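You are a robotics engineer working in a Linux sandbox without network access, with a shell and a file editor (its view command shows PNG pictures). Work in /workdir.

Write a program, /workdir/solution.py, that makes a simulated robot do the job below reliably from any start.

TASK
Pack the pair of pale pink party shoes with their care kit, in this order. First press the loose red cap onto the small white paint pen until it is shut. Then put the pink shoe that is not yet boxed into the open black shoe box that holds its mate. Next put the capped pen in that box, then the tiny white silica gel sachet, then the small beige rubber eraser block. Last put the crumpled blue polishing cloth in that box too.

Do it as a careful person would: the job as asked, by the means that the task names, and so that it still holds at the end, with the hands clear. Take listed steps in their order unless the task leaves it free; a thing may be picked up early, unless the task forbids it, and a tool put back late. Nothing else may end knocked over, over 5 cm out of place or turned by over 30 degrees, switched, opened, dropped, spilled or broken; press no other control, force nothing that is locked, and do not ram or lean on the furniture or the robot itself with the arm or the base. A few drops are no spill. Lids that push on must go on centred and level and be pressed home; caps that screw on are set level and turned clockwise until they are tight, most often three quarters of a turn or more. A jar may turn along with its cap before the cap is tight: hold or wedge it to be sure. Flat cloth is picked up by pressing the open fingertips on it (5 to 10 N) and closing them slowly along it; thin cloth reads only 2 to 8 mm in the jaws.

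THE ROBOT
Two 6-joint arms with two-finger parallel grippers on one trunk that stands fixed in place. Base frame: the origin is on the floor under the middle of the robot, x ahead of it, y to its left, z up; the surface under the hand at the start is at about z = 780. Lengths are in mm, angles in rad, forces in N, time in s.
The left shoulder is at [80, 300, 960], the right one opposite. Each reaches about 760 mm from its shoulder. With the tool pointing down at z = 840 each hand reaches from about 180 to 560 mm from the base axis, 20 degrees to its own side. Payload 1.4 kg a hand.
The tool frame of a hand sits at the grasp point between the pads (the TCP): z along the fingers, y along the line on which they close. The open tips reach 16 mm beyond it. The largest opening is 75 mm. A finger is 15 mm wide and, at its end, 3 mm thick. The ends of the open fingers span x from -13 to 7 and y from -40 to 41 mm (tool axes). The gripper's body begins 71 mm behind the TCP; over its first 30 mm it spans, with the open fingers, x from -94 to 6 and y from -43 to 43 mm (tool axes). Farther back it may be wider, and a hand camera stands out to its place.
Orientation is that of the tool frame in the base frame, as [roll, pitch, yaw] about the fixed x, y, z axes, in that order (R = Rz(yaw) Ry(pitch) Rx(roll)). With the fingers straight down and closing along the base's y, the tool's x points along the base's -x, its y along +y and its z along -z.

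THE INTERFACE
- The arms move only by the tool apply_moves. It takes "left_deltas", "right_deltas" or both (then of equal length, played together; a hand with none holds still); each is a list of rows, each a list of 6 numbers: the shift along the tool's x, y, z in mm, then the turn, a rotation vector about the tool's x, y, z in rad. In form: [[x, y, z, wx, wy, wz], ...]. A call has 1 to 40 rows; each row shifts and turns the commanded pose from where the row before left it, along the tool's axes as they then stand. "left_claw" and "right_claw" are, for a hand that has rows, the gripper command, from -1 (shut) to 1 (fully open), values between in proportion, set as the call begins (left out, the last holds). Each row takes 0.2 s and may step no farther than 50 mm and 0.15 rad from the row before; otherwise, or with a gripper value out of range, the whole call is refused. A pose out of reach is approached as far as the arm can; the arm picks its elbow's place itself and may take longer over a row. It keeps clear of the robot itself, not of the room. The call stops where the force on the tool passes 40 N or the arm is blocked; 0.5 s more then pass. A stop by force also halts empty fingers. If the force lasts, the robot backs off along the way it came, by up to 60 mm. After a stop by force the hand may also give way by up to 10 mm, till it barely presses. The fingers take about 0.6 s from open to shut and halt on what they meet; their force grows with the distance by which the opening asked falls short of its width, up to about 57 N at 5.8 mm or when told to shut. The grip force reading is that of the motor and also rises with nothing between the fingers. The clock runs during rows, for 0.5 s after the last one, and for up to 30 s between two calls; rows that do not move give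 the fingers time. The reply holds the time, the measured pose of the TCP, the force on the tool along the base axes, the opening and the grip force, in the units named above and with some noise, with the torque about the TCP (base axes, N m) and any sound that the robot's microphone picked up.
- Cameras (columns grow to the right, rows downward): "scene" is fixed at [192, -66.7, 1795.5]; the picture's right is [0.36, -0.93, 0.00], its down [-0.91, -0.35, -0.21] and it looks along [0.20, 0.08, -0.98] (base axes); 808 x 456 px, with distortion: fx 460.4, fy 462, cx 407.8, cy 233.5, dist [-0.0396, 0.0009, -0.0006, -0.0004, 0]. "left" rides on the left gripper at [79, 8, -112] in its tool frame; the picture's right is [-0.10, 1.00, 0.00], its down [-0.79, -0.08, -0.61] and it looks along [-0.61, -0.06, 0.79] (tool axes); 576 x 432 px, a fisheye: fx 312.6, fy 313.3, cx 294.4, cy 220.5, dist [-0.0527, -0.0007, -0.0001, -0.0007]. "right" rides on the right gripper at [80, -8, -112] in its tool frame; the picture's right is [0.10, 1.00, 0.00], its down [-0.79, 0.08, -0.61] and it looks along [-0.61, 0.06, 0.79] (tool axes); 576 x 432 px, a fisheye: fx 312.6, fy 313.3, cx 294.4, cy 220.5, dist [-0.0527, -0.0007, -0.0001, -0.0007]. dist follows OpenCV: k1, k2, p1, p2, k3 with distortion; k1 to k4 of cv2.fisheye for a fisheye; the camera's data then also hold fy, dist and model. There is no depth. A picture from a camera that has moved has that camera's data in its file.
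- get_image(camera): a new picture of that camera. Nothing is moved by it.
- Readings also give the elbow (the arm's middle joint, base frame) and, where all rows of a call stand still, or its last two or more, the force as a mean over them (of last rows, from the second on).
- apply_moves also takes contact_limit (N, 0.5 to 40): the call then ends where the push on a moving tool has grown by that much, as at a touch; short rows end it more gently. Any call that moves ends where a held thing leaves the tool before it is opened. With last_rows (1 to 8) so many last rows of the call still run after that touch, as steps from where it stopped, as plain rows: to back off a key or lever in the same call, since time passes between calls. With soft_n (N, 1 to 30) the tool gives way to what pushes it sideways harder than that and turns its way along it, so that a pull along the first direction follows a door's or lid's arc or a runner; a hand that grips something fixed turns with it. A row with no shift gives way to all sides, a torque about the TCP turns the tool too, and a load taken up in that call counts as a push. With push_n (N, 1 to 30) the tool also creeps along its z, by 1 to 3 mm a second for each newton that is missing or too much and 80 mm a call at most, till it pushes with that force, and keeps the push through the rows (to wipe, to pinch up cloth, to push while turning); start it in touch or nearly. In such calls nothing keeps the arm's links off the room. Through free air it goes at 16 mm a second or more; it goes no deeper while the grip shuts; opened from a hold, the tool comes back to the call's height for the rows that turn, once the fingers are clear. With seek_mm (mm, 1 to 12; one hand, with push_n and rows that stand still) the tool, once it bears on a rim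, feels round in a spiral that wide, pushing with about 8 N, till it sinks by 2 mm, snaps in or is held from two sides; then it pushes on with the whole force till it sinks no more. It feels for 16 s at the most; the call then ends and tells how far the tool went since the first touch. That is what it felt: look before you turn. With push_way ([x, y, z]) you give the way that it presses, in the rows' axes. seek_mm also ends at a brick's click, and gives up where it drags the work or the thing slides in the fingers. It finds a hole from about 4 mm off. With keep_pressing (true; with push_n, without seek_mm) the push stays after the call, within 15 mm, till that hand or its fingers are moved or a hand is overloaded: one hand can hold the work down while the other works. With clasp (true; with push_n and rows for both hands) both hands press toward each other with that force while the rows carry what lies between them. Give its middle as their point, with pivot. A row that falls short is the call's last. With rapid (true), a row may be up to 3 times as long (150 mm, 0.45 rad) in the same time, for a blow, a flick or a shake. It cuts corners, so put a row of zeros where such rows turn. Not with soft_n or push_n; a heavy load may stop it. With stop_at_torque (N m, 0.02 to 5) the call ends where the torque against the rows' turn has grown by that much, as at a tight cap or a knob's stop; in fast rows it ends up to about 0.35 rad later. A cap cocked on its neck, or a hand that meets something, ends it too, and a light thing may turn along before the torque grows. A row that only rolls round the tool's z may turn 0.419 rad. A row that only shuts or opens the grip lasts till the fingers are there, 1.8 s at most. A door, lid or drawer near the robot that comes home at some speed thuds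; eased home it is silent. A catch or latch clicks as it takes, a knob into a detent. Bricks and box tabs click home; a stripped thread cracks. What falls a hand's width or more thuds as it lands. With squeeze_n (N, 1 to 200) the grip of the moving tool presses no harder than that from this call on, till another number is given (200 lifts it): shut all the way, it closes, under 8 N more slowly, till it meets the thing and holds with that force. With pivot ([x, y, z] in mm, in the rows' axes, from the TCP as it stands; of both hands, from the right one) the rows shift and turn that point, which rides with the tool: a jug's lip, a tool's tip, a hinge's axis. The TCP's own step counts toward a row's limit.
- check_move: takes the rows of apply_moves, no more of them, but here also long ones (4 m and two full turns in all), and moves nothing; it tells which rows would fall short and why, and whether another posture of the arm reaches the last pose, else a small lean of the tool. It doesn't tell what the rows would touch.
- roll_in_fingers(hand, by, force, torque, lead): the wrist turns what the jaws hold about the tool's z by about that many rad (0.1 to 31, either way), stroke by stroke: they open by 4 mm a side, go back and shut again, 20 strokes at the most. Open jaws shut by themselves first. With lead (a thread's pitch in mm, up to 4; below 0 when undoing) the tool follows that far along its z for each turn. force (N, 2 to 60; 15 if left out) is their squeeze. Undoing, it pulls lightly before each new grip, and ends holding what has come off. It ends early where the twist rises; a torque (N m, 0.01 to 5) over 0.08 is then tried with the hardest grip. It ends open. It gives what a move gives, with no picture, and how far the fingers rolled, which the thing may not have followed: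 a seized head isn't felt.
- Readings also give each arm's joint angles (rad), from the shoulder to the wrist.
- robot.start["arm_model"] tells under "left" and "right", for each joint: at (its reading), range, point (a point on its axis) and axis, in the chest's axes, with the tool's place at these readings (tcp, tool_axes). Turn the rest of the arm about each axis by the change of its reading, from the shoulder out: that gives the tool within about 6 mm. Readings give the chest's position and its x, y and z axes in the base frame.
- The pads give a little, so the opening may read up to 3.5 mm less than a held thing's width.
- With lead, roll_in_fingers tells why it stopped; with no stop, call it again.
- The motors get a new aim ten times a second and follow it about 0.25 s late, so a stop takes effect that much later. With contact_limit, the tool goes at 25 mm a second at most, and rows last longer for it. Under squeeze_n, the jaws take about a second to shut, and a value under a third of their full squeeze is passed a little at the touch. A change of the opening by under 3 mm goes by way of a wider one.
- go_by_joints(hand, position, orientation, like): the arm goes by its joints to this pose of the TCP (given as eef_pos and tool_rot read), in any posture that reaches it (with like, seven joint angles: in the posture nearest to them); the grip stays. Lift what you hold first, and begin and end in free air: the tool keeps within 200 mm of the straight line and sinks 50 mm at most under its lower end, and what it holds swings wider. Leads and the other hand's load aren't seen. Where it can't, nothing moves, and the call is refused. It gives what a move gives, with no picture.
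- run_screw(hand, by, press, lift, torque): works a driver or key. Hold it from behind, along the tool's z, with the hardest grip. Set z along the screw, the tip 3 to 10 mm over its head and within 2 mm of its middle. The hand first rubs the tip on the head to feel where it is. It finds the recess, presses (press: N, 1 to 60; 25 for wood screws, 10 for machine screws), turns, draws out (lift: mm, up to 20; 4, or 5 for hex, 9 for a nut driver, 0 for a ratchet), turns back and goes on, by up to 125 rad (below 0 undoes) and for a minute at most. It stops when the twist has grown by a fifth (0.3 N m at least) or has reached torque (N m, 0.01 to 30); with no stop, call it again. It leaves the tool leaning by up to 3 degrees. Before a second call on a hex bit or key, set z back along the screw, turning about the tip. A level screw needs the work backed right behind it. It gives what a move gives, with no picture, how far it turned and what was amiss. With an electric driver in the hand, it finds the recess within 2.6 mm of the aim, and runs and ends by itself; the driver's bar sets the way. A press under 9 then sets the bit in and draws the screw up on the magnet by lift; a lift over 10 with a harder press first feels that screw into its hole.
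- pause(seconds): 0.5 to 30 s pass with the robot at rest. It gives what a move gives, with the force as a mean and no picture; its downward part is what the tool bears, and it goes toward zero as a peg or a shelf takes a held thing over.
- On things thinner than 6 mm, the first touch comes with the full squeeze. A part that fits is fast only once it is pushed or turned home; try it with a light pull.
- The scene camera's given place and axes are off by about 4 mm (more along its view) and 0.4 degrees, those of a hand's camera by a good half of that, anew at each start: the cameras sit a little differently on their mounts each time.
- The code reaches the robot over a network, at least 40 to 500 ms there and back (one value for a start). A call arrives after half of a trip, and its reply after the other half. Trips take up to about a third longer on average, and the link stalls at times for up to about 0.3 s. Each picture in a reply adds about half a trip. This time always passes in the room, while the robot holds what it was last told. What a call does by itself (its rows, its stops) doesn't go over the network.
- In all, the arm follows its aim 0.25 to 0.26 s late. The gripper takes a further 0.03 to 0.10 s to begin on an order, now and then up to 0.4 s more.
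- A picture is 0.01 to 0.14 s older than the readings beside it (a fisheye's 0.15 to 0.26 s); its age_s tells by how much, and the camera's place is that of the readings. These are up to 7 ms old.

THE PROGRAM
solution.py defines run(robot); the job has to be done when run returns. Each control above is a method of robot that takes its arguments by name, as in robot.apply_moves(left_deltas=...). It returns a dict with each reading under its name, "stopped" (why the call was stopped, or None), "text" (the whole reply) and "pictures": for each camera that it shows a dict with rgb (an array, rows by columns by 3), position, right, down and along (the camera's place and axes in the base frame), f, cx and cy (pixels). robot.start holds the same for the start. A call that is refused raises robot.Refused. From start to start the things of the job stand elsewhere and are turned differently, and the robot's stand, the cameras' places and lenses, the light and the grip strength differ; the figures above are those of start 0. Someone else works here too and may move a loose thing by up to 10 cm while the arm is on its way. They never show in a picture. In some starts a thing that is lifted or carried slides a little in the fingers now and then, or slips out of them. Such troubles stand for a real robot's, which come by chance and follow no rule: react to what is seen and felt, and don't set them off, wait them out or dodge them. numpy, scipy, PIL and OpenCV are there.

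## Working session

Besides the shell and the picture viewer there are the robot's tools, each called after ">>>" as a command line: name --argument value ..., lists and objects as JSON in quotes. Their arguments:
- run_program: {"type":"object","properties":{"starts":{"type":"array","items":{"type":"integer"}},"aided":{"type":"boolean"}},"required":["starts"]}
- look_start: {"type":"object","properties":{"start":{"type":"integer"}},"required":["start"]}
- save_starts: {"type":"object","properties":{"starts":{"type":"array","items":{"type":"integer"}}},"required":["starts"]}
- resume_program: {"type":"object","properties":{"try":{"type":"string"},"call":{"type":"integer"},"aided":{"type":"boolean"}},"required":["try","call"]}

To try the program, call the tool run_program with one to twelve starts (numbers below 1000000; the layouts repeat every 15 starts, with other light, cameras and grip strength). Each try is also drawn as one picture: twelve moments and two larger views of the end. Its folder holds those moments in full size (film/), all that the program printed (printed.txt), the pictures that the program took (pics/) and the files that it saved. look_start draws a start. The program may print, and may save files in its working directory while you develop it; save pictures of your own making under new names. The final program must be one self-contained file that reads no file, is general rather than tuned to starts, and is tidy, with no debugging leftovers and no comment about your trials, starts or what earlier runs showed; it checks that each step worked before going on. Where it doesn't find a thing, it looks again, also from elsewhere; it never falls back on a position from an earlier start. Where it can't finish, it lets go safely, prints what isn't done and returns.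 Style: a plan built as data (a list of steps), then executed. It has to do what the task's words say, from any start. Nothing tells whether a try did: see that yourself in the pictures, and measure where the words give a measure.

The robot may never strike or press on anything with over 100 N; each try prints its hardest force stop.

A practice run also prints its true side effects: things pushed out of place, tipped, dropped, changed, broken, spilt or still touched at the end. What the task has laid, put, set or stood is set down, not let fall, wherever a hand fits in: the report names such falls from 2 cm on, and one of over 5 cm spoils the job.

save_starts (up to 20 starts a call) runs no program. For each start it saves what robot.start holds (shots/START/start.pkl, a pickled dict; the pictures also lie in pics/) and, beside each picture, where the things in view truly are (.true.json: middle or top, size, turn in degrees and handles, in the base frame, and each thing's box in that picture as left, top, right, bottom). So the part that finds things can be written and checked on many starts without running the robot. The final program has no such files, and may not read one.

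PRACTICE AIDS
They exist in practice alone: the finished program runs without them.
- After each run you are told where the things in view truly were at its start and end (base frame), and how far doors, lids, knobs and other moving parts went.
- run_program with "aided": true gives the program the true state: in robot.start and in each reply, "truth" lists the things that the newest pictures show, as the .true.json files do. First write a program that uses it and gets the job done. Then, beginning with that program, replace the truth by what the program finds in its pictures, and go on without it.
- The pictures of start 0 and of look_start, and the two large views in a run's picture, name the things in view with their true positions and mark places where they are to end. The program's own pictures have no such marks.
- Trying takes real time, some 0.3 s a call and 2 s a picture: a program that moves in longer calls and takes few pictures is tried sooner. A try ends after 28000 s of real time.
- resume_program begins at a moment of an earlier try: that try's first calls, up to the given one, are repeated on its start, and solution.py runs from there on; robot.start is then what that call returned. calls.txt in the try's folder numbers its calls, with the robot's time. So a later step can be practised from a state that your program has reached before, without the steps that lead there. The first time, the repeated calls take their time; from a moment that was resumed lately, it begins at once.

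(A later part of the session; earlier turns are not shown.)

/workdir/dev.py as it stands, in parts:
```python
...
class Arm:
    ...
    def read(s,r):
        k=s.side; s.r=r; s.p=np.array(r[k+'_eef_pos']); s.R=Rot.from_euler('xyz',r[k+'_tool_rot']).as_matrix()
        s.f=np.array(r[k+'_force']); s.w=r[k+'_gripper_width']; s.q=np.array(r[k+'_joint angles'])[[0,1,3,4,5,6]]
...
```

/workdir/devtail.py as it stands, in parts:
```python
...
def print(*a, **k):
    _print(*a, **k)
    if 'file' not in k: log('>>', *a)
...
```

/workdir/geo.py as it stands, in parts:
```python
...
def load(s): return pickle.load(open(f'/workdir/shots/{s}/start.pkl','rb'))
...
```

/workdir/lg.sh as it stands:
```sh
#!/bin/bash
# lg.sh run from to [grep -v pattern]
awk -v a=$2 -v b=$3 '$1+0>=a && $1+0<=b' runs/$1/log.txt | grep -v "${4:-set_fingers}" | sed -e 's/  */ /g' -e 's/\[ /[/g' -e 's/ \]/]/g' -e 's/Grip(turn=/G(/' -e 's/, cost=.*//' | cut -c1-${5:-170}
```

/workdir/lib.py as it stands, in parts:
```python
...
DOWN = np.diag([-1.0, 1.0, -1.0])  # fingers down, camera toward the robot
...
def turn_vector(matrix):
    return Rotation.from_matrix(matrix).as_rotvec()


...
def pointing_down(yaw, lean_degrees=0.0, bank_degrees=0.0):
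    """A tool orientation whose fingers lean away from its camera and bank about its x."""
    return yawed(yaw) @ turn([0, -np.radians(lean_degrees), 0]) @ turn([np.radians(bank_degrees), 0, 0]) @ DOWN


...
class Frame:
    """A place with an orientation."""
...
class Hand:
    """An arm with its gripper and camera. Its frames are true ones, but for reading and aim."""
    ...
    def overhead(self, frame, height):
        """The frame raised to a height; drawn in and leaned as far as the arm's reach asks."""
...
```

```bash
cd /workdir; cat src/a_head.py src/b_view.py
```

```text
"""Cap the paint pen, then pack the loose shoe and its care kit into the open shoe box.

Lengths are in mm, angles in rad unless a name says degrees, all in the base frame.
The scene camera tells roughly where a thing is. Each hand then closes in on it with its own
camera, since the fingers lie some millimetres and degrees from where they are read.
"""
import contextlib
import copy
import heapq
from dataclasses import dataclass, replace
from functools import cache, cached_property
from itertools import product

import cv2
import numpy as np
from scipy.optimize import least_squares, minimize
from scipy.spatial.transform import Rotation

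TABLE = 780.0
BOX_FLOOR, BOX_RIM = 783.0, 864.0
BOX_INNER = np.array([139.5, 83.0])  # half length, half width
BOX_WALL = 4.0
TIP = 16.0  # how far the fingertips reach beyond the grasp point
CAMERA = np.array([80.0, 0.0, -112.0])  # about where a hand's camera rides, in the tool frame
UP = np.array([0.0, 0.0, 1.0])
DOWN = np.diag([-1.0, 1.0, -1.0])  # fingers down, camera toward the robot


class Trouble(Exception):
    """A step did not work out; it may be tried again."""


class Unseen(Trouble):
    """A thing is not to be seen where it was looked for."""


# ---------------------------------------------------------------- geometry

def unit(v):
    return np.asarray(v, float) / np.linalg.norm(v)


def ramp(x, low, high):
    return np.clip((x - low) / (high - low), 0, 1)


def wrap(angle):
    return (angle + np.pi) % (2 * np.pi) - np.pi


def turn(vector):
    """The matrix of a rotation vector."""
    return cv2.Rodrigues(np.asarray(vector, float))[0]


def turn_vector(matrix):
    return Rotation.from_matrix(matrix).as_rotvec()


def yawed(angle):
    return turn([0, 0, angle])


def pointing_down(yaw, lean_degrees=0.0, bank_degrees=0.0):
    """A tool orientation whose fingers lean away from its camera and bank about its x."""
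    return yawed(yaw) @ turn([0, -np.radians(lean_degrees), 0]) @ turn([np.radians(bank_degrees), 0, 0]) @ DOWN


def at_height(point, z):
    return np.array([point[0], point[1], z], float)


def block(xs, ys, zs):
    return np.array(list(product(xs, ys, zs)), float)


@dataclass(frozen=True)
class Frame:
    """A place with an orientation."""
    position: np.ndarray
    rotation: np.ndarray

    def __matmul__(self, other):
        return Frame(self.to_base(other.position), self.rotation @ other.rotation)

    @property
    def inverse(self):
        return Frame(-self.position @ self.rotation, self.rotation.T)

    def to_base(self, points):
        return np.asarray(points, float) @ self.rotation.T + self.position

    def shifted(self, by):
        return Frame(self.position + by, self.rotation)

    def turned(self, vector, pivot):
        change = turn(vector)
        return Frame(pivot + change @ (self.position - pivot), change @ self.rotation)


def straight(first, last, step=30.0):
    """The frames on a straight way, without the first."""
    shift, swing = last.position - first.position, turn_vector(first.rotation.T @ last.rotation)
    count = int(max(np.linalg.norm(shift) / step, np.linalg.norm(swing) / 0.12)) + 1
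    return [Frame(first.position + shift * part, first.rotation @ turn(swing * part))
            for part in np.arange(1, count + 1) / count]


@dataclass
class Pose:
    """Where a thing lies on the table, and how well it matched the picture."""
    x: float
    y: float
    yaw: float = 0.0
    score: float = 0.0
    rise: float = 0.0  # how far above the table it seems to be to the hand that saw it

    @property
    def xy(self):
        return np.array([self.x, self.y])

    @property
    def frame(self):
        return Frame(at_height(self.xy, TABLE + self.rise), yawed(self.yaw))

    def to_base(self, points):
        return self.frame.to_base(points)

    def from_base(self, points):
        return self.frame.inverse.to_base(points)

    def distance(self, other):
        return float(np.linalg.norm(self.xy - other.xy))


# ---------------------------------------------------------------- pictures

class View:
    """A picture with its camera, and maps (0 to 1) of the colours that matter."""

    def __init__(self, picture, hidden=()):
        self.position = np.array(picture["position"], float)
        self.axes = np.array([picture["right"], picture["down"], picture["along"]], float)
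        self.focal = np.array([picture["f"], picture["fy"]])
        self.centre = np.array([picture["cx"], picture["cy"]])
        self.dist = np.array(picture["dist"], float)
        self.fisheye = picture["model"] == "fisheye"
        self.rgb = cv2.GaussianBlur(np.asarray(picture["rgb"], np.float32), (0, 0), 0.6)
        self.clear = np.ones(self.rgb.shape[:2], np.float32)
        for part in hidden:
            cv2.fillConvexPoly(self.clear, cv2.convexHull(self.pixels(part).astype(np.int32)), 0)
        # Colours are told against the table top's, which takes out the camera's cast and gain.
        log = np.log(self.rgb + 6)
        tone = np.dstack([log[..., 0] - log[..., 1], log[..., 1] - log[..., 2], log.mean(2)])
        like_table = cv2.inRange(tone, (0.12, 0.04, 4.3), (0.42, 0.42, 9.0)) > 0
        table = np.median(tone[like_table][::5], 0) if like_table.sum() > 500 else (0.25, 0.17, 4.9)
        self.redder, self.yellower, self.lighter = cv2.split((tone - table).astype(np.float32))

    def carried(self, old, new):
        """This picture as if the hand that took it had been at the new frame instead of the old."""
        view, change = copy.copy(self), new @ old.inverse
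        view.position, view.axes = change.to_base(self.position), self.axes @ change.rotation.T
        return view

    def pixels(self, points):
        q = (np.asarray(points, float) - self.position) @ self.axes.T
        k = self.dist
        if self.fisheye:
            radius = np.maximum(np.hypot(q[..., 0], q[..., 1]), 1e-9)
            angle = np.arctan2(radius, q[..., 2])
            bent = angle * np.polyval([k[3], k[2], k[1], k[0], 1], angle ** 2)
            xy = q[..., :2] * (bent / radius)[..., None]
        else:
            x, y = q[..., 0] / q[..., 2], q[..., 1] / q[..., 2]
            r2 = x * x + y * y
            gain = np.polyval([k[4], k[1], k[0], 1], r2)
            xy = np.stack([x * gain + 2 * k[2] * x * y + k[3] * (r2 + 2 * x * x),
                           y * gain + 2 * k[3] * x * y + k[2] * (r2 + 2 * y * y)], -1)
        return xy * self.focal + self.centre

    @staticmethod
    def at(image, pixels):
        return cv2.remap(image, pixels.astype(np.float32), None, cv2.INTER_LINEAR)

    def sample(self, image, points):
        """The image's values at a two-dimensional array of points."""
        return self.at(image, self.pixels(points))

    def cast(self, points, z):
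        """Where points appear on the level plane at height z."""
        rays = points - self.position
        return self.position + rays * ((z - self.position[2]) / rays[..., 2:])

    def changed_from(self, earlier):
        """A map of where this picture differs from an earlier one of the same fixed camera."""
        change = (abs(self.redder - earlier.redder) + abs(self.yellower - earlier.yellower)
                  + 0.3 * abs(self.lighter - earlier.lighter)) * earlier.lit
        return cv2.dilate(ramp(cv2.blur(change, (5, 5)), 0.1, 0.16), np.ones((5, 5), np.uint8))

    @cached_property
    def lit(self):
        return ramp(self.lighter, -0.85, -0.55) * self.clear

    @cached_property
    def white(self):
        return (ramp(-self.redder, 0.07, 0.17) * ramp(-self.yellower, -0.04, 0.03)
                * ramp(self.lighter, -0.5, -0.2) * self.clear)

    @cached_property
    def grey(self):
        return ramp(-self.redder, 0.11, 0.19) * ramp(self.lighter, -1.15, -0.85) * self.clear

    @cached_property
    def red(self):
        return ramp(self.redder, 0.15, 0.5) * ramp(self.rgb[..., 0] - self.rgb[..., 1], 10, 25) * self.clear

    @cached_property
    def reddish(self):
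        """Unlike red, this falls to a half at the true edge of a red thing."""
        return ramp(self.redder, 0.05, 0.75) * ramp(self.rgb[..., 0] - self.rgb[..., 1], 5, 20)

    @cached_property
    def blue(self):
        return (ramp(-self.redder, 0.35, 0.6) * ramp(-self.yellower, 0.3, 0.55)
                * ramp(self.rgb[..., 2] - self.rgb[..., 0], 15, 30) * self.clear)

    @cached_property
    def bluish(self):
        return ramp(-self.redder - self.yellower, 0.5, 0.65) * self.lit

    @cached_property
    def khaki(self):
        return ramp(-self.redder, 0.05, 0.13) * ramp(self.yellower - self.redder, 0.14, 0.22) * self.lit

    @cached_property
    def tan(self):
        return (ramp(self.yellower - 0.8 * self.redder, 0.04, 0.11) * ramp(self.redder, -0.19, -0.12)
                * ramp(-self.yellower, -0.6, -0.45) * self.lit)

    @cached_property
    def pink(self):
        return ramp(-self.yellower, 0.05, 0.11) * ramp(self.yellower, -0.45, -0.3) * self.lit

    @cached_property
    def covered(self):
        """All that is not the bare table top."""
        along, across = self.yellower + 0.4 * self.redder, self.redder - 0.25 * self.yellower
        return self.clear - ramp(-abs(along - 0.03), -0.2, -0.15) * ramp(-abs(across), -0.09, -0.06) * self.lit


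def grid(centre, reach, step, z):
    """A square of points on the level plane at height z."""
    ticks = np.arange(-reach, reach + 0.1, step)
    x, y = np.meshgrid(centre[0] + ticks, centre[1] + ticks, indexing="ij")
    return np.stack([x, y, np.full_like(x, z)], -1)


def band(stations, step, inner=None, margin=0.0):
    """Points on a strip given by stations (along, half width, height).

    With inner, only the border from that far outside the strip up to margin is given.
    """
    along, half, height = np.array(stations, float).T
    u, v = np.meshgrid(np.arange(along[0] - margin + step / 2, along[-1] + margin, step),
                       (np.arange(-200, 200) + 0.5) * step)
    outside = np.maximum(abs(v) - np.interp(u, along, half), np.maximum(along[0] - u, u - along[-1]))
    keep = outside <= 0 if inner is None else (outside > inner) & (outside <= margin)
    return np.stack([u[keep], v[keep], np.interp(u[keep], along, height)], -1)


class Shape:
    """A thing's looks, as parts (colour, weight, points in the thing's frame).

    A part counts with its weight times the share of its points in sight that have the colour.
    """

    def __init__(self, parts, height, step, yaws_degrees, good):
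        self.parts, self.z, self.step, self.good = parts, TABLE + height, step, good
        self.yaws = np.radians(yaws_degrees)
        self.radius = max(np.linalg.norm(points - [0, 0, height], axis=1).max() for _, _, points in parts)

    def scores(self, view, poses):
        x, y, yaw = np.asarray(poses, float).T[..., None]
        total = 0
        for colour, weight, points in self.parts:
            u, v, w = points.T
            placed = np.stack(np.broadcast_arrays(x + u * np.cos(yaw) - v * np.sin(yaw),
                                                  y + u * np.sin(yaw) + v * np.cos(yaw), TABLE + w), -1)
            uv = view.pixels(placed)
            in_sight = np.maximum(view.at(view.clear, uv).mean(1), 0.6)
            total = total + weight * view.at(getattr(view, colour), uv).mean(1) / in_sight
        return total

    def refine(self, view, pose):
        """Climb to the best match nearby, in ever finer steps."""
        moves = block(*[(0, -1, 1)] * 3) * [1, 1, 1.5 / self.radius if len(self.yaws) > 1 else 0]
        best, step, score = np.array([pose.x, pose.y, pose.yaw]), self.step, 0
        for _ in range(30):
            scores = self.scores(view, best + moves * step)
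            pick = scores.argmax()
            best, score = best + moves[pick] * step, scores[pick]
            if pick == 0:
                step /= 2
                if step < self.step / 10:
                    break
        return Pose(best[0], best[1], wrap(best[2]), float(score))

    def search(self, view, centre, reach, allowed=None, yaws=None):
        """The best match within reach of centre, or None where there is no good one."""
        slant = np.linalg.norm(view.position - at_height(centre, self.z)) / (view.position[2] - self.z)
        size = int(min(slant, 2.5) * self.radius / self.step) + 1
        plane = grid(centre, (int(reach / self.step) + size) * self.step, self.step, self.z)
        plans = {colour: view.sample(getattr(view, colour), plane) for colour, _, _ in self.parts}
        places = plane[size:-size, size:-size]
        barred = 0 if allowed is None else 9 * ~allowed(places)
        found = []
        for yaw in self.yaws if yaws is None else yaws:
            kernels = {colour: np.zeros((2 * size + 1,) * 2, np.float32) for colour in plans}
            for colour, weight, points in self.parts:
                seen = view.cast(Pose(*centre[:2], yaw).to_base(points), self.z)[:, :2] - centre[:2]
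                cells = np.clip(np.rint(seen / self.step).astype(int) + size, 0, 2 * size)
                np.add.at(kernels[colour], tuple(cells.T), weight / len(points))
            scores = sum(cv2.matchTemplate(plans[c], kernels[c], cv2.TM_CCORR) for c in plans) - barred
            found.append(Pose(*places.reshape(-1, 3)[scores.argmax(), :2], yaw, scores.max()))
        found.sort(key=lambda pose: -pose.score)
        found = [pose for pose in (self.refine(view, pose) for pose in found[:3])
                 if pose.score >= self.good and (allowed is None or allowed(grid(pose.xy, 0, 1, self.z)).all())]
        return max(found, key=lambda pose: pose.score, default=None)

    def confirm(self, view, pose):
        """The thing's pose as this picture shows it, or None where it is no longer about there."""
        turns = (-10, 0, 10) if len(self.yaws) > 1 else (0,)
        return self.search(view, pose.xy, 24, yaws=pose.yaw + np.radians(turns))


class RedCylinder(Shape):
    """The looks of the cap. From near by, its outline tells its distance too."""

    def __init__(self, ends, *parts, **options):
        super().__init__(*parts, **options)
        axis = unit(np.subtract(*ends))
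        ring = [turn(axis * angle) @ [0, 6.9, 0] for angle in np.arange(0, 2 * np.pi, 0.16)]
        self.rims = np.vstack([np.add(end, ring) for end in ends])

    def outline_score(self, view, red, pose):
        """How much redder the picture is just inside the outline than just outside it."""
        hull = cv2.convexHull(view.pixels(pose.to_base(self.rims)).astype(np.float32))[:, 0]
        hull = np.vstack([hull, hull[:1]])
        run = np.r_[0, np.linalg.norm(np.diff(hull, axis=0), axis=1).cumsum()]
        points = np.stack([np.interp(np.linspace(0, run[-1], 81)[:-1], run, values) for values in hull.T], -1)
        outward = (np.roll(points, -1, 0) - np.roll(points, 1, 0))[:, ::-1] * [1, -1]
        outward *= 1.5 / np.linalg.norm(outward, axis=1, keepdims=True)
        return float((view.at(red, (points - outward)[None]) - view.at(red, (points + outward)[None])).mean())

    def confirm(self, view, pose):
        rough = super().confirm(view, pose)
        if rough is None:
            return None
        red, turning = cv2.GaussianBlur(view.reddish, (0, 0), 0.8), 0.05 * (len(self.yaws) > 1)

        def posed(values):
            return Pose(*values[:2], rough.yaw + turning * values[3], rise=values[2])

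        def fit_from(rise):
            start = np.r_[view.cast(at_height(rough.xy, self.z), self.z + rise)[:2], rise, 0]
            options = dict(xatol=0.1, fatol=1e-4, initial_simplex=start + 1.5 * np.eye(5, 4, -1))
            return minimize(lambda values: -self.outline_score(view, red, posed(values)), start,
                            method="Nelder-Mead", options=options)

        best = min(map(fit_from, (-12, -4, 4, 12, 20)), key=lambda fit: fit.fun)
        return replace(posed(best.x), score=-best.fun) if -best.fun > 0.45 else None


class BluePatch:
    """The looks of the cloth. Its pose is the nearest point that lies well inside it."""

    STEP = 3

    def patch(self, view, centre, reach, z):
        """A level plane's points, and which of them the largest blue patch covers."""
        plane = grid(centre, reach, self.STEP, z)
        _, labels = cv2.connectedComponents((view.sample(view.blue, plane) > 0.5).astype(np.uint8))
        areas = np.bincount(labels.ravel())[1:] * self.STEP ** 2
        return plane, labels == (areas.argmax() + 1 if areas.max(initial=0) > 1200 else -1)

    def search(self, view, centre, reach, allowed=None):
        plane, covered = self.patch(view, centre, reach, TABLE + 12)
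        if allowed is not None:
            covered &= allowed(plane)
        if not covered.any():
            return None
        depth = cv2.distanceTransform(covered.astype(np.uint8), cv2.DIST_L2, 5) * self.STEP
        merit = (np.interp(depth, (0, 12, 30, 90), (-40, 12, 30, 36))
                 - np.interp(plane[..., 0], (0, 660, 1000), (0, 60, 330)))
        return Pose(*plane[covered][merit[covered].argmax(), :2], 0, 1)

    @staticmethod
    def confirm(view, pose):
        return pose if view.sample(view.blue, grid(pose.xy, 21, 3, TABLE + 8)).mean() > 0.25 else None


def oblong(length, width, height):
    return [(-length / 2, width / 2, height), (length / 2, width / 2, height)]


def column(inner, outer, heights):
    """Level rings stacked on one another."""
    disc = band(oblong(2 * outer, 2 * outer, 0), outer / 4)
    radii = np.linalg.norm(disc, axis=1)
    return np.vstack([disc[(radii >= inner) & (radii <= outer)] + [0, 0, height] for height in heights])


def ahead_of(along, points):
    return points[points[:, 0] > along]


PEN_BODY = [(-45.5, 6.2, 6.2), (24.5, 6.2, 6.2)]
PEN_NECK = [(24.5, 3.5, 6.2), (39, 3.5, 6.2)]
PEN_NIB = [(39, 1.3, 6.2), (46, 1.3, 6.2)]
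PEN_CAP = [(24.5, 6.9, 6.9), (56.5, 6.9, 6.9)]
INSOLE = [(-110, 17, 62), (-98, 23, 61), (-72, 25, 55), (-38, 22, 37), (-18, 25, 25), (4, 31, 14), (25, 22, 10)]
VAMP = [(42, 32, 28), (85, 20, 20), (122, 3, 12)]
RIM = oblong(*2 * (BOX_INNER + BOX_WALL), BOX_RIM - TABLE)
ALL_ROUND, HALF_ROUND = np.arange(0, 360, 8), np.arange(0, 180, 12)

PEN = Shape([("white", 0.85, band(PEN_BODY, 2)), ("white", 0.12, band(PEN_NECK, 2)),
             ("red", 0.06, band(PEN_NIB, 1)), ("white", -0.7, band(PEN_BODY + PEN_NECK, 2, 0, 7)),
             ("covered", -0.4, band(PEN_BODY, 3, 4, 12))],
            height=6, step=2, yaws_degrees=ALL_ROUND, good=0.5)
CAPPED_PEN = Shape([("white", 0.65, band(PEN_BODY, 2)), ("red", 0.45, band(PEN_CAP, 2)),
                    ("white", -0.5, band(PEN_BODY + PEN_CAP, 2, 0, 7)),
                    ("covered", -0.4, band(PEN_BODY + PEN_CAP, 3, 4, 12))],
                   height=6, step=2, yaws_degrees=ALL_ROUND, good=0.55)
STANDING_CAP = RedCylinder([(0, 0, 0), (0, 0, 32)],
                           [("red", 1.3, column(0, 7, np.linspace(0, 32, 7))),
                            ("red", -0.9, column(9, 14, (-6, 4, 16, 28, 38))),
                            ("covered", -0.4, column(16, 24, (16,)))],
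                           height=16, step=2, yaws_degrees=[0], good=0.6)
LYING_CAP = RedCylinder([(16, 0, 6.9), (-16, 0, 6.9)],
                        [("red", 1, band(oblong(32, 14, 7), 2)), ("red", -0.9, band(oblong(32, 14, 7), 2, 2, 8)),
                         ("covered", -0.2, band(oblong(32, 14, 7), 3, 6, 15))],
                        height=7, step=2, yaws_degrees=HALF_ROUND, good=0.35)
SACHET = Shape([("white", 0.8, band(oblong(46, 23, 3), 2)), ("bluish", 0.6, band(oblong(46, 23, 3), 2)),
                ("white", -0.7, band(oblong(46, 23, 3), 2, 0, 8)),
                ("covered", -0.4, band(oblong(46, 23, 3), 3, 3, 15))],
               height=3, step=2, yaws_degrees=HALF_ROUND, good=0.58)
ERASER = Shape([("khaki", 1, band(oblong(56, 40, 12), 3)), ("khaki", -0.9, band(oblong(56, 40, 12), 3, 0, 9))],
               height=12, step=3, yaws_degrees=HALF_ROUND, good=0.5)
SHOE = Shape([("tan", 0.65, band(INSOLE, 4)), ("tan", -0.6, ahead_of(-85, band(INSOLE, 4, 0, 12))),
              ("pink", 0.35, band(VAMP, 4)), ("pink", -0.3, ahead_of(50, band(VAMP, 4, 2, 14))),
              ("tan", -0.3, band(VAMP, 8))],
             height=35, step=5, yaws_degrees=ALL_ROUND, good=0.35)
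BOXED_SHOE = Shape([("tan", 0.75, band(INSOLE, 4)), ("tan", -0.6, ahead_of(-85, band(INSOLE, 4, 0, 12))),
                    ("tan", -0.4, band(VAMP, 6)), ("grey", -0.25, band(VAMP, 6)),
                    ("grey", 0.25, ahead_of(50, band(VAMP, 4, 2, 14)))],
                   height=35, step=5, yaws_degrees=ALL_ROUND, good=0.3)
CLOTH = BluePatch()
BOX = Shape([("grey", 1, band(RIM, 4, -12, 0)), ("grey", -0.8, band(RIM, 4, 0, 12)), ("grey", 0.3, band(RIM, 16))],
            height=BOX_RIM - TABLE, step=5, yaws_degrees=np.arange(-40, 41, 4), good=0.6)
```

```bash
cd /workdir; cat src/f_plan.py; cat build.sh mk.sh mx.sh; cat exp4.py; cat devtail.py
```

```text
# ---------------------------------------------------------------- the things

@dataclass(frozen=True)
class Grip:
    """One way to take a thing."""
    turn: float  # degrees of the hand's yaw against the thing's
    lean: float  # degrees
    width: tuple  # what the fingers read with the thing between them
    cost: float = 0.0
    back: float = 0.0  # how far the hand stands back to see all of the thing
    play: float = 24.0  # how much wider the fingers open
    ahead: float = 0.0  # how much farther than usual the thing sticks out toward the camera
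    asides: tuple = (0,)  # shifts along the thing's y at which the fingers try in turn to get past it
    spare: bool = False  # good only for laying the thing down elsewhere

    @property
    def opening(self):
        return min(self.width[1] + self.play, 75)


@dataclass(frozen=True, eq=False)
class Thing:
    name: str
    shape: object
    solid: list  # stations (along, half width, height)
    grips: list
    spot: tuple = (0, 0, 0)  # the point of it that comes between the fingers
    pad: tuple = (0, 0, 10)  # and where, in the tool frame
    flat: bool = True  # the fingertips go down till they touch the table
    looks: tuple = (70, 30)  # heights over the grasp at which the hand looks
    carry: float = Hand.CRUISE
    room: float = 12.0  # the least distance of the grasp point from the box's walls

    def grasp(self, pose, grip):
        rotation = pointing_down(pose.yaw + np.radians(grip.turn), grip.lean)
        position = pose.to_base(self.spot) - rotation @ np.add(self.pad, [grip.ahead, 0, 0])
        tips = (finger_corners(0, 1) @ rotation.T)[:, 2].min()
        return Frame(at_height(position, max(position[2], TABLE + pose.rise - tips)), rotation)


def grips(turns, leans, width, cost=0.0, **fields):
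    """Grips at all these turns and leans, wide open or less so; the first lean is the best."""
    return [Grip(turn_, lean, width, cost + 0.25 * (abs(lean - leans[0]) + 24 - play), play=play, **fields)
            for turn_, lean, play in product(turns, leans, (24, 12))]


LEANS = (14, 6, 22, 30, 38)
SHOE_SOLID = [(-124, 18, 114), (-105, 30, 98), (-85, 32, 82), (-50, 32, 52), (-20, 32, 33),
              (5, 36, 22), (25, 37, 36), (45, 35, 44), (90, 19, 32), (124, 3, 16)]

OPEN_PEN = Thing("pen", PEN, [(-46, 7, 13), (46, 7, 13)],
                 grips([180], (0, 10), (8, 15)) + grips([0, 180], LEANS, (8, 15), 60, spare=True))
CAP = Thing("cap", STANDING_CAP, oblong(14, 14, 32),
            [Grip(turn_, 25, (9, 17), abs(turn_ - 80) / 10) for turn_ in range(-20, 101, 20)],
            spot=(0, 0, 26.5), pad=(-2, 0, 8), flat=False, looks=(70, 26))
FALLEN_CAP = Thing("cap", LYING_CAP, oblong(32, 14, 14),
                   grips([180], (0, 10), (9, 17), ahead=2) + grips([0, 180], LEANS, (9, 17), 20, spare=True)
                   + grips([90, 270], LEANS, (26, 35), 30, spare=True))
LOOSE_SHOE = Thing("shoe", SHOE, SHOE_SOLID,
                   [Grip(0, lean, (46, 69), cost, asides=(0, 5, -5)) for lean, cost in ((10, 0), (20, 5))]
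                   + [Grip(180, 28, (46, 69), back=120, asides=(2.5, 7, -3))],
                   spot=(-72, 3, 60), pad=(0, 0, 0), flat=False, looks=(105,), carry=985)
SHUT_PEN = Thing("capped pen", CAPPED_PEN, [(-46, 7, 13), (57, 7, 14)], grips([0, 180], LEANS, (8, 15)),
                 spot=(4, 0, 0))
GEL_SACHET = Thing("sachet", SACHET, oblong(46, 23, 4),
                   grips([0, 180], LEANS, (15, 27)) + grips([90, 270], LEANS, (36, 50), 10), pad=(1, 0, 15))
RUBBER = Thing("eraser", ERASER, oblong(56, 40, 16),
               grips([0, 180], LEANS, (34, 45)) + grips([90, 270], LEANS, (50, 61), 6), pad=(0, 0, 8))
BLUE_CLOTH = Thing("cloth", CLOTH, oblong(40, 40, 20), grips([0, 15, -15, 30], (20, 26, 32, 37, 41, 45), (0.8, 45)),
                   pad=(0, 0, 12), looks=(70,), carry=1030, room=70)


# ---------------------------------------------------------------- the room to move in

class Terrain:
    """A map of the known things' heights, and of where unknown things stand."""

    CELL, CENTRE, REACH = 4, np.array([450.0, 0.0]), 640
    CLUTTER_TOP = 960.0

    def __init__(self, view, box, solids):
        self.plane = grid(self.CENTRE, self.REACH, self.CELL, TABLE)
        outside = (abs(box.from_base(self.plane)[..., :2]) - BOX_INNER).max(-1)
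        self.heights = np.select([outside < -1, outside < 8], [BOX_FLOOR + 4, BOX_RIM], TABLE).astype(np.float32)
        for frame, stations in solids:
            points = frame.to_base(band(stations, 2))
            np.maximum.at(self.heights.ravel(), self.cells(points), points[:, 2])
        self.widened = {margin: cv2.dilate(self.heights, self.disc(margin)).ravel() for margin in (0, 4, 8, 12, 16)}
        self.bare = (view.sample(1 - view.covered, self.plane) > 0.5) & (self.heights == TABLE)
        beyond_rim = (abs(box.from_base(view.cast(self.plane, BOX_RIM))[..., :2]) - BOX_INNER).max(-1)
        covered = ((view.sample(view.covered - view.blue, self.plane) > 0.5)
                   & (np.minimum(outside, beyond_rim) > 14) & (self.plane[..., 0] > box.x - 100))
        self.clutter = cv2.blur(cv2.morphologyEx(covered.astype(np.float32), cv2.MORPH_OPEN, self.disc(28)), (7, 7))

    def disc(self, radius):
        return cv2.getStructuringElement(cv2.MORPH_ELLIPSE, (2 * (radius // self.CELL) + 1,) * 2)

    def steps(self, offsets):
        """Offsets as steps in the flattened map."""
        return np.rint(offsets[..., :2] / self.CELL).astype(int) @ [len(self.plane), 1]

    def cells(self, points):
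        return self.steps(points - self.plane[0, 0])

    def hidden_share(self, camera, points):
        """How much of the points the known things hide from a camera."""
        rays = np.linspace(points, np.broadcast_to(camera, points.shape), 40)[3:]
        return (self.widened[0][self.cells(rays)] > rays[..., 2]).any(0).mean()

    def crowding(self, frame, grip):
        """How badly a hand at this frame would get in among other things, as its fingers open and shut."""
        points = frame.to_base(np.vstack([hand_points(grip.opening), hand_points(grip.width[0])]))
        cells, z = self.cells(points), points[:, 2]
        sunk = {margin: np.maximum(self.widened[margin][cells] - z, 0) for margin in (0, 4, 12)}
        risk = (self.clutter.ravel()[cells] * np.maximum(self.CLUTTER_TOP - z, 0)).mean()
        return 40 * sunk[0].mean() + 2 * sunk[4].max() + 0.4 * sunk[12].max() + 3 * risk

    def grip_cost(self, thing, pose, grip):
        """The less, the farther the hand keeps from everything else and the better it sees the thing."""
        grasp = thing.grasp(pose, grip)
        hidden = self.hidden_share(grasp.to_base(CAMERA) + thing.looks[-1] * UP, pose.to_base(band(thing.solid, 6)))
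        return grip.cost + self.crowding(grasp, grip) + 40 * hidden

    def choose_grip(self, hands, thing, pose, tried):
        """The best hand and grip within reach. The first hand is preferred, and so are grips not yet tried."""
        options = [(self.grip_cost(thing, pose, grip) + 8 * tried.count((thing, grip.turn)) + 50 * rank, hand, grip)
                   for (rank, hand), grip in product(enumerate(hands), thing.grips)]
        for _, hand, grip in sorted(options, key=lambda option: option[0]):
            if all(hand.reaches(thing.grasp(pose, grip).shifted(height * UP)) for height in (0, thing.looks[-1])):
                return hand, grip
        raise Trouble(f"the {thing.name} is out of reach")

    def choose_lay(self, hand, taker):
        """A pose on the bare table for the hand's load, in which the taker can take it by a proper grip."""
        load, options = hand.load, []
        room = cv2.distanceTransform(self.bare.astype(np.uint8), cv2.DIST_L2, 5).ravel() * self.CELL
        spots = self.plane[::5, ::5].reshape(-1, 3)
        radii = np.maximum(*(np.linalg.norm(spots - at_height(h.shoulder, TABLE), axis=1) for h in (hand, taker)))
        for spot, yaw in product(spots[(radii < 540) & (room[self.cells(spots)] > 24)], range(0, 360, 20)):
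            pose = Pose(*spot[:2], np.radians(yaw))
            free = min(room[self.cells(pose.to_base(band(load.thing.solid, 6)))].min(), 60)
            laying = pose.frame @ load.frame.inverse
            cost = self.crowding(laying, load.grip) - 0.5 * free + 0.02 * np.linalg.norm(spot - hand.frame.position)
            options += [(cost + self.grip_cost(load.thing, pose, grip), pose, laying, load.thing.grasp(pose, grip))
                        for grip in load.thing.grips if free > 12 and not grip.spare]
        for _, pose, laying, taking in sorted(options, key=lambda option: option[0]):
            beyond = 12 * unit(at_height(taking.position - taker.shoulder, 0))
            if hand.reaches(laying, 0.2) and taker.reaches(taking.shifted(beyond + 30 * UP), 0.25):
                return pose
        raise Trouble(f"there is no room to lay the {load.thing.name} down")

    def choose_spot(self, hand, box):
        """The tool's frame within reach at which its load comes to rest low in the box, with the least fall."""
        load = hand.load
        half = BOX_INNER - load.thing.room
        spots = box.to_base(block(*(np.linspace(-h, h, int(h / 3) + 1) for h in half), (0,)))
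        cells, radii = self.cells(spots), np.linalg.norm((spots - hand.shoulder)[:, :2], axis=1)
        underside = load.frame.to_base(band(load.thing.solid, 5) * [1, 1, 0])
        points = hand_points(hand.width + 10)
        tips, body = np.vstack([points[points[:, 2] > -20], underside]), points[points[:, 2] <= -20]

        def resting(margin, offsets):
            offsets = offsets[offsets[:, 2] < 125].astype(np.float32)
            return (self.widened[margin][cells[:, None] + self.steps(offsets)] - offsets[:, 2]).max(1)

        heading = np.arctan2(box.y - hand.shoulder[1], box.x - hand.shoulder[0])
        options, queue = [], []
        for yaw, tilt, bank in product(np.radians(range(-105, 106, 15)), (0, -12, 12, 24), (0, -15, 15)):
            rotation = pointing_down(heading + yaw, load.grip.lean + tilt, bank)
            heights = np.maximum(resting(4, tips @ rotation.T), resting(8, body @ rotation.T))
            at_worst = np.maximum(heights, resting(16, body @ rotation.T))
            fall = at_worst - resting(0, underside @ rotation.T)
            costs = heights + 0.8 * fall + 0.3 * np.hypot(tilt, bank) + 1.5 * abs(yaw) + 0.02 * radii
            heapq.heappush(queue, (costs.min(), len(options)))
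            options.append((rotation, heights, costs))
        while queue[0][0] < np.inf:
            index = queue[0][1]
            rotation, heights, costs = options[index]
            best = costs.argmin()
            frame = Frame(at_height(spots[best], heights[best]), rotation)
            if hand.reaches(frame) and hand.reaches(Frame(at_height(spots[best], BOX_RIM + 45), rotation), 0.05):
                return frame
            costs[radii > radii[best] - 8] = np.inf
            heapq.heapreplace(queue, (costs.min(), index))
        raise Trouble(f"the box is out of the {hand.side} hand's reach")
#!/bin/bash
cd /workdir; cat src/[a-z]_*.py > lib.py
#!/bin/bash
cd /workdir; ./build.sh; cat lib.py devtail.py > solution.py; [ -n "$1" ] && echo "$1" >> solution.py; python3 -m py_compile solution.py
#!/bin/bash
# mx.sh expfile "extra line"
cd /workdir; ./build.sh; cat lib.py devtail.py $1 > solution.py; echo "$2" >> solution.py; python3 -m py_compile solution.py
_last = {}
_note = _Proxy.note
def _keep(s, r):
    _note(s, r)
    v = _S['truth'].get('shoe')
    for t in r.get('truth', []):
        if t['name'] == 'ankle strap' and v is not None and 'corners' in t:
            y = np.radians(v[3] + 90); p = yawed(y).T @ (np.array(t['centre']) - v[:3])
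            if p[0] < -50 and abs(p[1] + 15) < 28: _last['strap'] = np.array(t['corners'] + [t['centre']]); _last['n'] = _S['n']
_Proxy.note = _keep
class _Stop(Exception): pass
_move = Hand.move
def _mv(h, *a, **k):
    _move(h, *a, **k)
    s = _last.get('strap')
    if s is not None:
        log('      strap tip', s[s[:, 2].argmin()], 'mid', s[-1], 'age', _S['n'] - _last['n'])
        if s[:, 2].min() < 777: raise _Stop
Hand.move = _mv
def EXPERIMENT(job):
    job.survey()
    try: print('Done' if carry_out(job, PLAN[1]) else 'FAILED')
    except _Stop: return log('PIERCED')
    log('real %d' % (_time.time() - _T0))


# ======== development logging
np.set_printoptions(precision=1, suppress=True, linewidth=220)
import time as _time; _T0 = _time.time()
_LOG = open('log.txt', 'w', buffering=1); _S = dict(t=0, n=0, truth={}, pic='')
def log(*a): print('%4d %5.1f' % (_S['n'], _S['t']), *a, file=_LOG)
_NAMES = {'paint pen': 'pen', 'pen cap': 'cap', 'right party shoe': 'shoe', 'left party shoe': 'mate', 'silica gel sachet': 'sachet', 'crepe eraser': 'eraser', 'polishing cloth': 'cloth', 'open shoe box': 'box'}
class _Proxy:
    def __init__(s, r): s.r = r; s.start = r.start; s.Refused = r.Refused; s.note(r.start)
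    def note(s, r):
        _S['t'] = r.get('t', _S['t'])
        for t in r.get('truth', []):
            k = _NAMES.get(t['name'])
            if k:
                v = np.array(list(t.get('centre', t.get('top'))) + [t.get('yaw', 0), t.get('tilt', 0)], float); o = _S['truth'].get(k)
                if o is None or abs(v - o).max() > 2.5: _S['truth'][k] = v; log('      T', k, v.astype(int), (np.array(t['corners']).astype(int).tolist(), t.get('top_z')) if k == 'cloth' else '')
    def __getattr__(s, name):
        def call(**a):
            if _time.time() - _T0 > 4300: log('WATCHDOG'); raise RuntimeError('watchdog')
            r = getattr(s.r, name)(**a); _S['n'] += 1; s.note(r)
            ex = [l for l in r['text'].split('\n') if l and not l.strip().startswith(('left', 'right', 'chest', 't:', 'truth', 'stops so'))]
            if r['stopped'] or (ex and name != 'get_image'): log('   !!', name, r['stopped'], str(ex)[:400])
            return r
        return call
def _ang(R): return Rotation.from_matrix(R @ DOWN.T).as_euler('ZYX', degrees=True) * [1, -1, 1]
def _fp(p): return None if p is None else '(%.0f %.0f %.0fd s%.2f)' % (p.x, p.y, np.degrees(p.yaw), p.score)
def _wrap(cls, name, say):
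    f = getattr(cls, name)
    def g(*a, **k):
        r = f(*a, **k); log(name, *say(r, *a, **k)); return r
    setattr(cls, name, g)
def _hs(h): return (h.side[0], h.frame.position, 'lag', h.reading.position - h.aim.position, np.degrees(turn_vector(h.reading.rotation @ h.aim.rotation.T)), 'w', h.width)
_wrap(Hand, 'move', lambda r, h, *a, **k: _hs(h)); _wrap(Hand, 'place', lambda r, h, *a, **k: _hs(h)); _wrap(Hand, 'set_fingers', lambda r, h, *a, **k: _hs(h))
_wrap(Hand, 'sink', lambda r, h, *a: (r,)); _wrap(Hand, 'touch_down', lambda r, h, g: ('above goal %.1f' % (h.frame.position[2] - g.position[2]),)); _wrap(Hand, 'travel', lambda r, h, *a, **k: _hs(h))
_wrap(Hand, 'calibrate', lambda r, h, b: (h.side[0], r, h.frame.position, h.error[:3], np.degrees(h.error[3:])))
_wrap(Shape, 'confirm', lambda r, s, v, p: (_fp(p), '->', _fp(r)))
_wrap(RedCylinder, 'confirm', lambda r, s, v, p: (_fp(r), r and 'rise %.1f' % r.rise)); _wrap(Terrain, 'choose_lay', lambda r, *a: (_fp(r),))
_wrap(Job, 'survey', lambda r, j: (_fp(j.box), [_fp(p) for p in j.shoes], {t.name: _fp(p) for t, p in j.places.items()}))
_wrap(Terrain, 'choose_grip', lambda g, s, h, t, p, *a: (t.name, g[0].side, 'cost %.0f' % s.grip_cost(t, p, g[1]), g[1]))
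_wrap(Terrain, 'choose_spot', lambda f, s, h, b: (b.from_base(f.position), _ang(f.rotation)))
def _mf(c): g, a, s = c.misfit(); return 'gap %.1f aside %.1f swing %.1f' % (g, np.linalg.norm(a), np.degrees(np.linalg.norm(s))), 'shift', c.shift, 'nib', c.nib
_wrap(Capping, 'gauge', lambda r, c, *a: (r, *_mf(c))); _wrap(Capping, 'bear', lambda r, c, *a: (*_mf(c)[:1], 'F', np.linalg.norm([r['left_force'], r['right_force']], axis=1))); _wrap(Capping, 'slide_on', lambda r, c: (r, *_mf(c))); _wrap(Capping, 'press', lambda r, c: (r, *_mf(c)))
_release = Job.release
def _rel(j, h):
    if DEVLOOK: h.look()
    log('release', h.load.thing.name, (h.frame @ h.load.frame).position); _release(j, h)
    if DEVLOOK: h.look()
Job.release = _rel
_print = print
def print(*a, **k):
    _print(*a, **k)
    if 'file' not in k: log('>>', *a)
import pickle
_vinit = View.__init__
def _vi(s, picture, hidden=()): _vinit(s, picture, hidden); s._raw = picture
View.__init__ = _vi
def _named(): return {k: v for k, v in globals().items() if isinstance(v, (Thing, Shape))} | {'FD': Hand.FIRST_DOUBT}
def _save(job):
    ids = {id(v): k for k, v in _named().items()}
    class P(pickle.Pickler):
        def persistent_id(s, o):
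            if isinstance(o, _Proxy): return 'robot'
            if isinstance(o, View): return ('view', o._raw)
            if isinstance(o, (Job, Hand, Chain, Frame, Pose, Load, Grip)): return ('obj', type(o).__name__, id(o), None if id(o) in seen else seen.add(id(o)) or vars(o))
            return ids.get(id(o))
    seen = set(); job.left.readings.pop('pictures', None)
    with open('ck%03d.pkl' % _S['n'], 'wb') as f: P(f).dump(job)
def _load(path, robot):
    objs = {}
    class U(pickle.Unpickler):
        def persistent_load(s, p):
            if p == 'robot': return robot
            if isinstance(p, str): return _named()[p]
            if p[0] == 'view': return View(p[1])
            o = objs.setdefault(p[2], object.__new__(globals()[p[1]]))
            if p[3] is not None: vars(o).update(p[3])
            return o
    job = U(open(path, 'rb')).load(); job.loose = set(job.loose)
    for h in job.hands: vars(h).setdefault('calibrated', vars(h).get('doubt') is not Hand.FIRST_DOUBT)
    return job
for _name in ('survey', 'pick'):
    def _ck(f):
        def g(j, *a): r = f(j, *a); _save(j); return r
        return g
    setattr(Job, _name, _ck(getattr(Job, _name)))
_run = run
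DEVLOOK, STEPS, RESUME, EXPERIMENT = False, None, None, None
def run(robot):
    try:
        if STEPS is None and EXPERIMENT is None: return _run(_Proxy(robot))
        robot = _Proxy(robot)
        if RESUME: _S['n'] = RESUME[1]
        job = _load('/workdir/runs/%s/ck%03d.pkl' % RESUME, robot) if RESUME else Job(robot)
        if EXPERIMENT: EXPERIMENT(job)
        for i in STEPS or []: print('Done:' if carry_out(job, PLAN[i]) else 'FAILED:', PLAN[i].words)
    except Exception:
        import traceback; log(traceback.format_exc()); raise
_hol = hollowness
def hollowness(*a): r = _hol(*a); log('hollowness %.2f' % r); return r
```

```bash
cd /workdir; cat > /tmp/reach.py <<'EOF'
import pickle, numpy as np, sys
sys.path.insert(0,'/workdir')
exec(open('/workdir/lib.py').read())
class R: pass
r=R(); r.start=pickle.load(open('/workdir/shots/0/start.pkl','rb'))
h=Hand(r,'right',dict(r.start))
for lean,x in ((10,411+4-72),(20,411+4-72),(28,411+10+72),(28,461+10+72),(10,461+4-72)):
  for y in (-17,33):
    for yaw in (-30,0,30):
      out=[]
      for z in (985,1030,1070,1100):
        f=Frame(np.array([x,y,845.]),pointing_down(np.radians(yaw),lean))
        try:
            o=h.overhead(f,z); out.append('%d: in %.0f lean %.0f'%(z,np.linalg.norm((o.position-f.position)[:2]),np.degrees(np.linalg.norm(turn_vector(o.rotation@f.rotation.T)))))
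        except Trouble: out.append('%d: no'%z)
      print(lean,x,y,yaw,out)
for z in (985,1030,1070,1100):
    f=Frame(np.array([356,-222,845.]),DOWN); o=h.overhead(f,z); print(z,o.position,np.degrees(np.linalg.norm(turn_vector(o.rotation@f.rotation.T))))
EOF
python3 /tmp/reach.py; ./lg.sh 046_start1536 8 40 "strap" 170 | head -60
```

```text
10 343 -17 -30 ['985: in 0 lean 0', '1030: in 32 lean 6', '1070: in 48 lean 12', '1100: in 56 lean 15']
10 343 -17 0 ['985: in 0 lean 0', '1030: in 24 lean 3', '1070: in 40 lean 9', '1100: in 56 lean 15']
10 343 -17 30 ['985: in 0 lean 0', '1030: in 24 lean 3', '1070: in 40 lean 9', '1100: in 48 lean 12']
10 343 33 -30 ['985: in 24 lean 3', '1030: in 40 lean 9', '1070: in 56 lean 15', '1100: in 64 lean 18']
10 343 33 0 ['985: in 24 lean 3', '1030: in 32 lean 6', '1070: in 48 lean 12', '1100: in 64 lean 18']
10 343 33 30 ['985: in 16 lean 0', '1030: in 32 lean 6', '1070: in 48 lean 12', '1100: in 56 lean 15']
20 343 -17 -30 ['985: in 0 lean 0', '1030: in 24 lean 3', '1070: in 40 lean 9', '1100: in 56 lean 15']
20 343 -17 0 ['985: in 0 lean 0', '1030: in 0 lean 0', '1070: in 24 lean 3', '1100: in 40 lean 9']
20 343 -17 30 ['985: in 0 lean 0', '1030: in 0 lean 0', '1070: in 16 lean 0', '1100: in 32 lean 6']
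20 343 33 -30 ['985: in 24 lean 3', '1030: in 32 lean 6', '1070: in 48 lean 12', '1100: in 64 lean 18']
20 343 33 0 ['985: in 0 lean 0', '1030: in 24 lean 3', '1070: in 40 lean 9', '1100: in 48 lean 12']
20 343 33 30 ['985: in 0 lean 0', '1030: in 0 lean 0', '1070: in 32 lean 6', '1100: in 40 lean 9']
28 493 -17 -30 ['985: in 32 lean 6', '1030: in 40 lean 9', '1070: in 56 lean 15', '1100: in 64 lean 18']
28 493 -17 0 ['985: in 0 lean 0', '1030: in 24 lean 3', '1070: in 40 lean 9', '1100: in 48 lean 12']
28 493 -17 30 ['985: in 0 lean 0', '1030: in 24 lean 3', '1070: in 32 lean 6', '1100: in 40 lean 9']
28 493 33 -30 ['985: in 40 lean 9', '1030: in 56 lean 15', '1070: in 64 lean 18', '1100: in 72 lean 21']
28 493 33 0 ['985: in 24 lean 3', '1030: in 40 lean 9', '1070: in 48 lean 12', '1100: in 56 lean 15']
28 493 33 30 ['985: in 16 lean 0', '1030: in 32 lean 6', '1070: in 40 lean 9', '1100: in 48 lean 12']
28 543 -17 -30 ['985: in 40 lean 9', '1030: in 48 lean 12', '1070: in 64 lean 18', '1100: in 72 lean 21']
28 543 -17 0 ['985: in 24 lean 3', '1030: in 40 lean 9', '1070: in 48 lean 12', '1100: in 56 lean 15']
28 543 -17 30 ['985: in 24 lean 3', '1030: in 32 lean 6', '1070: in 40 lean 9', '1100: in 48 lean 12']
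28 543 33 -30 ['985: in 48 lean 12', '1030: in 64 lean 18', '1070: in 72 lean 21', '1100: in 80 lean 24']
28 543 33 0 ['985: in 40 lean 9', '1030: in 48 lean 12', '1070: in 56 lean 15', '1100: in 64 lean 18']
28 543 33 30 ['985: in 32 lean 6', '1030: in 40 lean 9', '1070: in 48 lean 12', '1100: in 56 lean 15']
10 393 -17 -30 ['985: in 24 lean 3', '1030: in 40 lean 9', '1070: in 48 lean 12', '1100: in 64 lean 18']
10 393 -17 0 ['985: in 16 lean 0', '1030: in 32 lean 6', '1070: in 48 lean 12', '1100: in 56 lean 15']
10 393 -17 30 ['985: in 16 lean 0', '1030: in 32 lean 6', '1070: in 48 lean 12', '1100: in 56 lean 15']
10 393 33 -30 ['985: in 32 lean 6', '1030: in 48 lean 12', '1070: in 56 lean 15', '1100: in 72 lean 21']
10 393 33 0 ['985: in 32 lean 6', '1030: in 40 lean 9', '1070: in 56 lean 15', '1100: in 64 lean 18']
10 393 33 30 ['985: in 32 lean 6', '1030: in 40 lean 9', '1070: in 56 lean 15', '1100: in 64 lean 18']
985 [ 356. -222.  985.] 0.0
1030 [ 332.79326273 -228.11942362 1030.        ] 3.05577490736439
1070 [ 309.58652547 -234.23884724 1070.        ] 12.223099629457561
1100 [ 286.3797882  -240.35827086 1100.        ] 21.39042435155073
 8 17.5 confirm (405 -248 176d s0.68) -> (420 -243 179d s0.68)
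 9 20.0 move r [491.2 -248.3 945.8] lag [-0.7 1.3 0.8] [-0. -0.5 -0.] w 75.1
 10 23.6 place r [491.4 -249.3 840.] lag [-0.5 0.3 0.] [-0.1 0.1 0.1] w 75.1
 11 25.9 set_fingers r [491.5 -249.2 840.] lag [-0.4 0.4 0.] [0.1 0. 0.1] w 57.1
 12 27.1 set_fingers r [491.4 -248.8 839.9] lag [-0.5 0.8 -0.1] [0.2 0. 0.2] w 56.8
 13 28.8 T shoe [394 -248 861 87 3] 
 13 28.8 move r [486.6 -249.8 862.] lag [-5.3 -0.2 -13.] [-0.3 1.8 0.1] w 56.8
 14 32.0 T shoe [287 -230 957 92 14] 
 14 32.0 travel r [361.9 -219.6 979.9] lag [4.3 -0.9 -5.1] [-0.5 -0.1 0.2] w 57.5
 15 32.0 calibrate r True [362.7 -220.5 979.8] [6.4 -0.6 -0.1] [1.6 -1. -2.]
 16 35.5 T pen [340 186 786 -83 90] 
 16 35.5 T shoe [387 -93 945 61 29] 
 16 35.5 T box [456 5 783 -99 0] 
 16 35.5 T eraser [400 122 788 171 0] 
 16 35.5 T mate [442 -32 838 -105 0] 
 16 35.5 travel r [457.2 -107.5 986.] lag [-22.2 -19.2 1.] [-4.5 5.4 2.6] w 57.5
 17 35.5 calibrate r False [457.2 -107.5 986.] [6.4 -0.6 -0.1] [1.6 -1. -2.]
 18 38.7 T shoe [390 -68 926 60 13] 
 18 38.7 T box [449 37 783 -106 0] 
 18 38.7 T eraser [407 160 788 164 0] 
 18 38.7 place r [471.7 -98.3 943.2] lag [-7.7 -10. -4.8] [-2.9 2.3 0.9] w 57.5
 19 40.8 T shoe [394 -65 918 61 11] 
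 19 40.8 T box [448 45 783 -108 0] 
 19 40.8 T eraser [410 170 788 162 0] 
 19 40.8 T mate [429 7 838 -112 0] 
 19 40.8 move r [477.8 -99.4 921.] lag [-1.6 -11.1 4.] [-2.2 0.8 0.5] w 57.5
 20 43.2 T shoe [396 -54 896 74 15] 
 20 43.2 T box [448 52 783 -109 0] 
 20 43.2 T eraser [412 177 788 161 0] 
 20 43.2 T mate [428 13 838 -112 0] 
 20 43.2 move r [487.8 -70.2 890.1] lag [-5.8 -10.7 -2.9] [-2.4 1.3 0.1] w 57.5
 21 45.1 T pen [338 191 786 -86 90] 
 21 45.1 T shoe [403 -48 887 83 14] 
 21 45.1 T box [449 62 783 -106 0] 
 21 45.1 T sachet [327 207 781 94 0] 
 21 45.1 T eraser [412 183 788 164 0] 
 21 45.1 T mate [431 22 838 -109 0] 
 21 45.1 move r [497.2 -50.3 882.3] lag [-2. -13. 7.3] [-1.8 0.1 -1.2] w 57.5
 22 46.9 T pen [338 195 786 -90 90] 
 22 46.9 T shoe [412 -45 882 89 13] 
 22 46.9 T box [451 73 783 -103 0] 
 22 46.9 T sachet [327 212 781 91 0] 
 22 46.9 T eraser [412 191 788 167 0] 
 22 46.9 T mate [435 32 838 -106 0] 
 22 46.9 move r [505.6 -37.5 879.9] lag [4.9 -13.9 20.9] [-1.6 -1.6 -1.3] w 57.5
 22 46.9 sink False
 23 50.0 T shoe [392 -52 978 61 14] 
 23 50.0 travel r [477.8 -91.9 972.7] lag [-1.4 1.4 -12.3] [-0.8 1.4 0.4] w 57.5
 24 50.0 calibrate r False [477.8 -91.9 972.7] [6.4 -0.6 -0.1] [1.6 -1. -2.]
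 25 53.2 T shoe [392 -55 943 60 14] 
 25 53.2 place r [477. -94.4 937.9] lag [-2.2 -1.1 -10.1] [-0.9 1. -0.2] w 57.5
 26 55.3 T shoe [392 -55 915 61 13] 
 26 55.3 move r [477. -93.9 910.9] lag [-2.2 -0.6 -6.1] [-0.8 0.9 -0.1] w 57.5
 27 57.7 T shoe [401 -50 894 74 13] 
 27 57.7 move r [493.3 -67.6 890.6] lag [-0.1 -3.1 -2.4] [-0.3 -0. -0.5] w 57.5
 27 57.7 PIERCED
```

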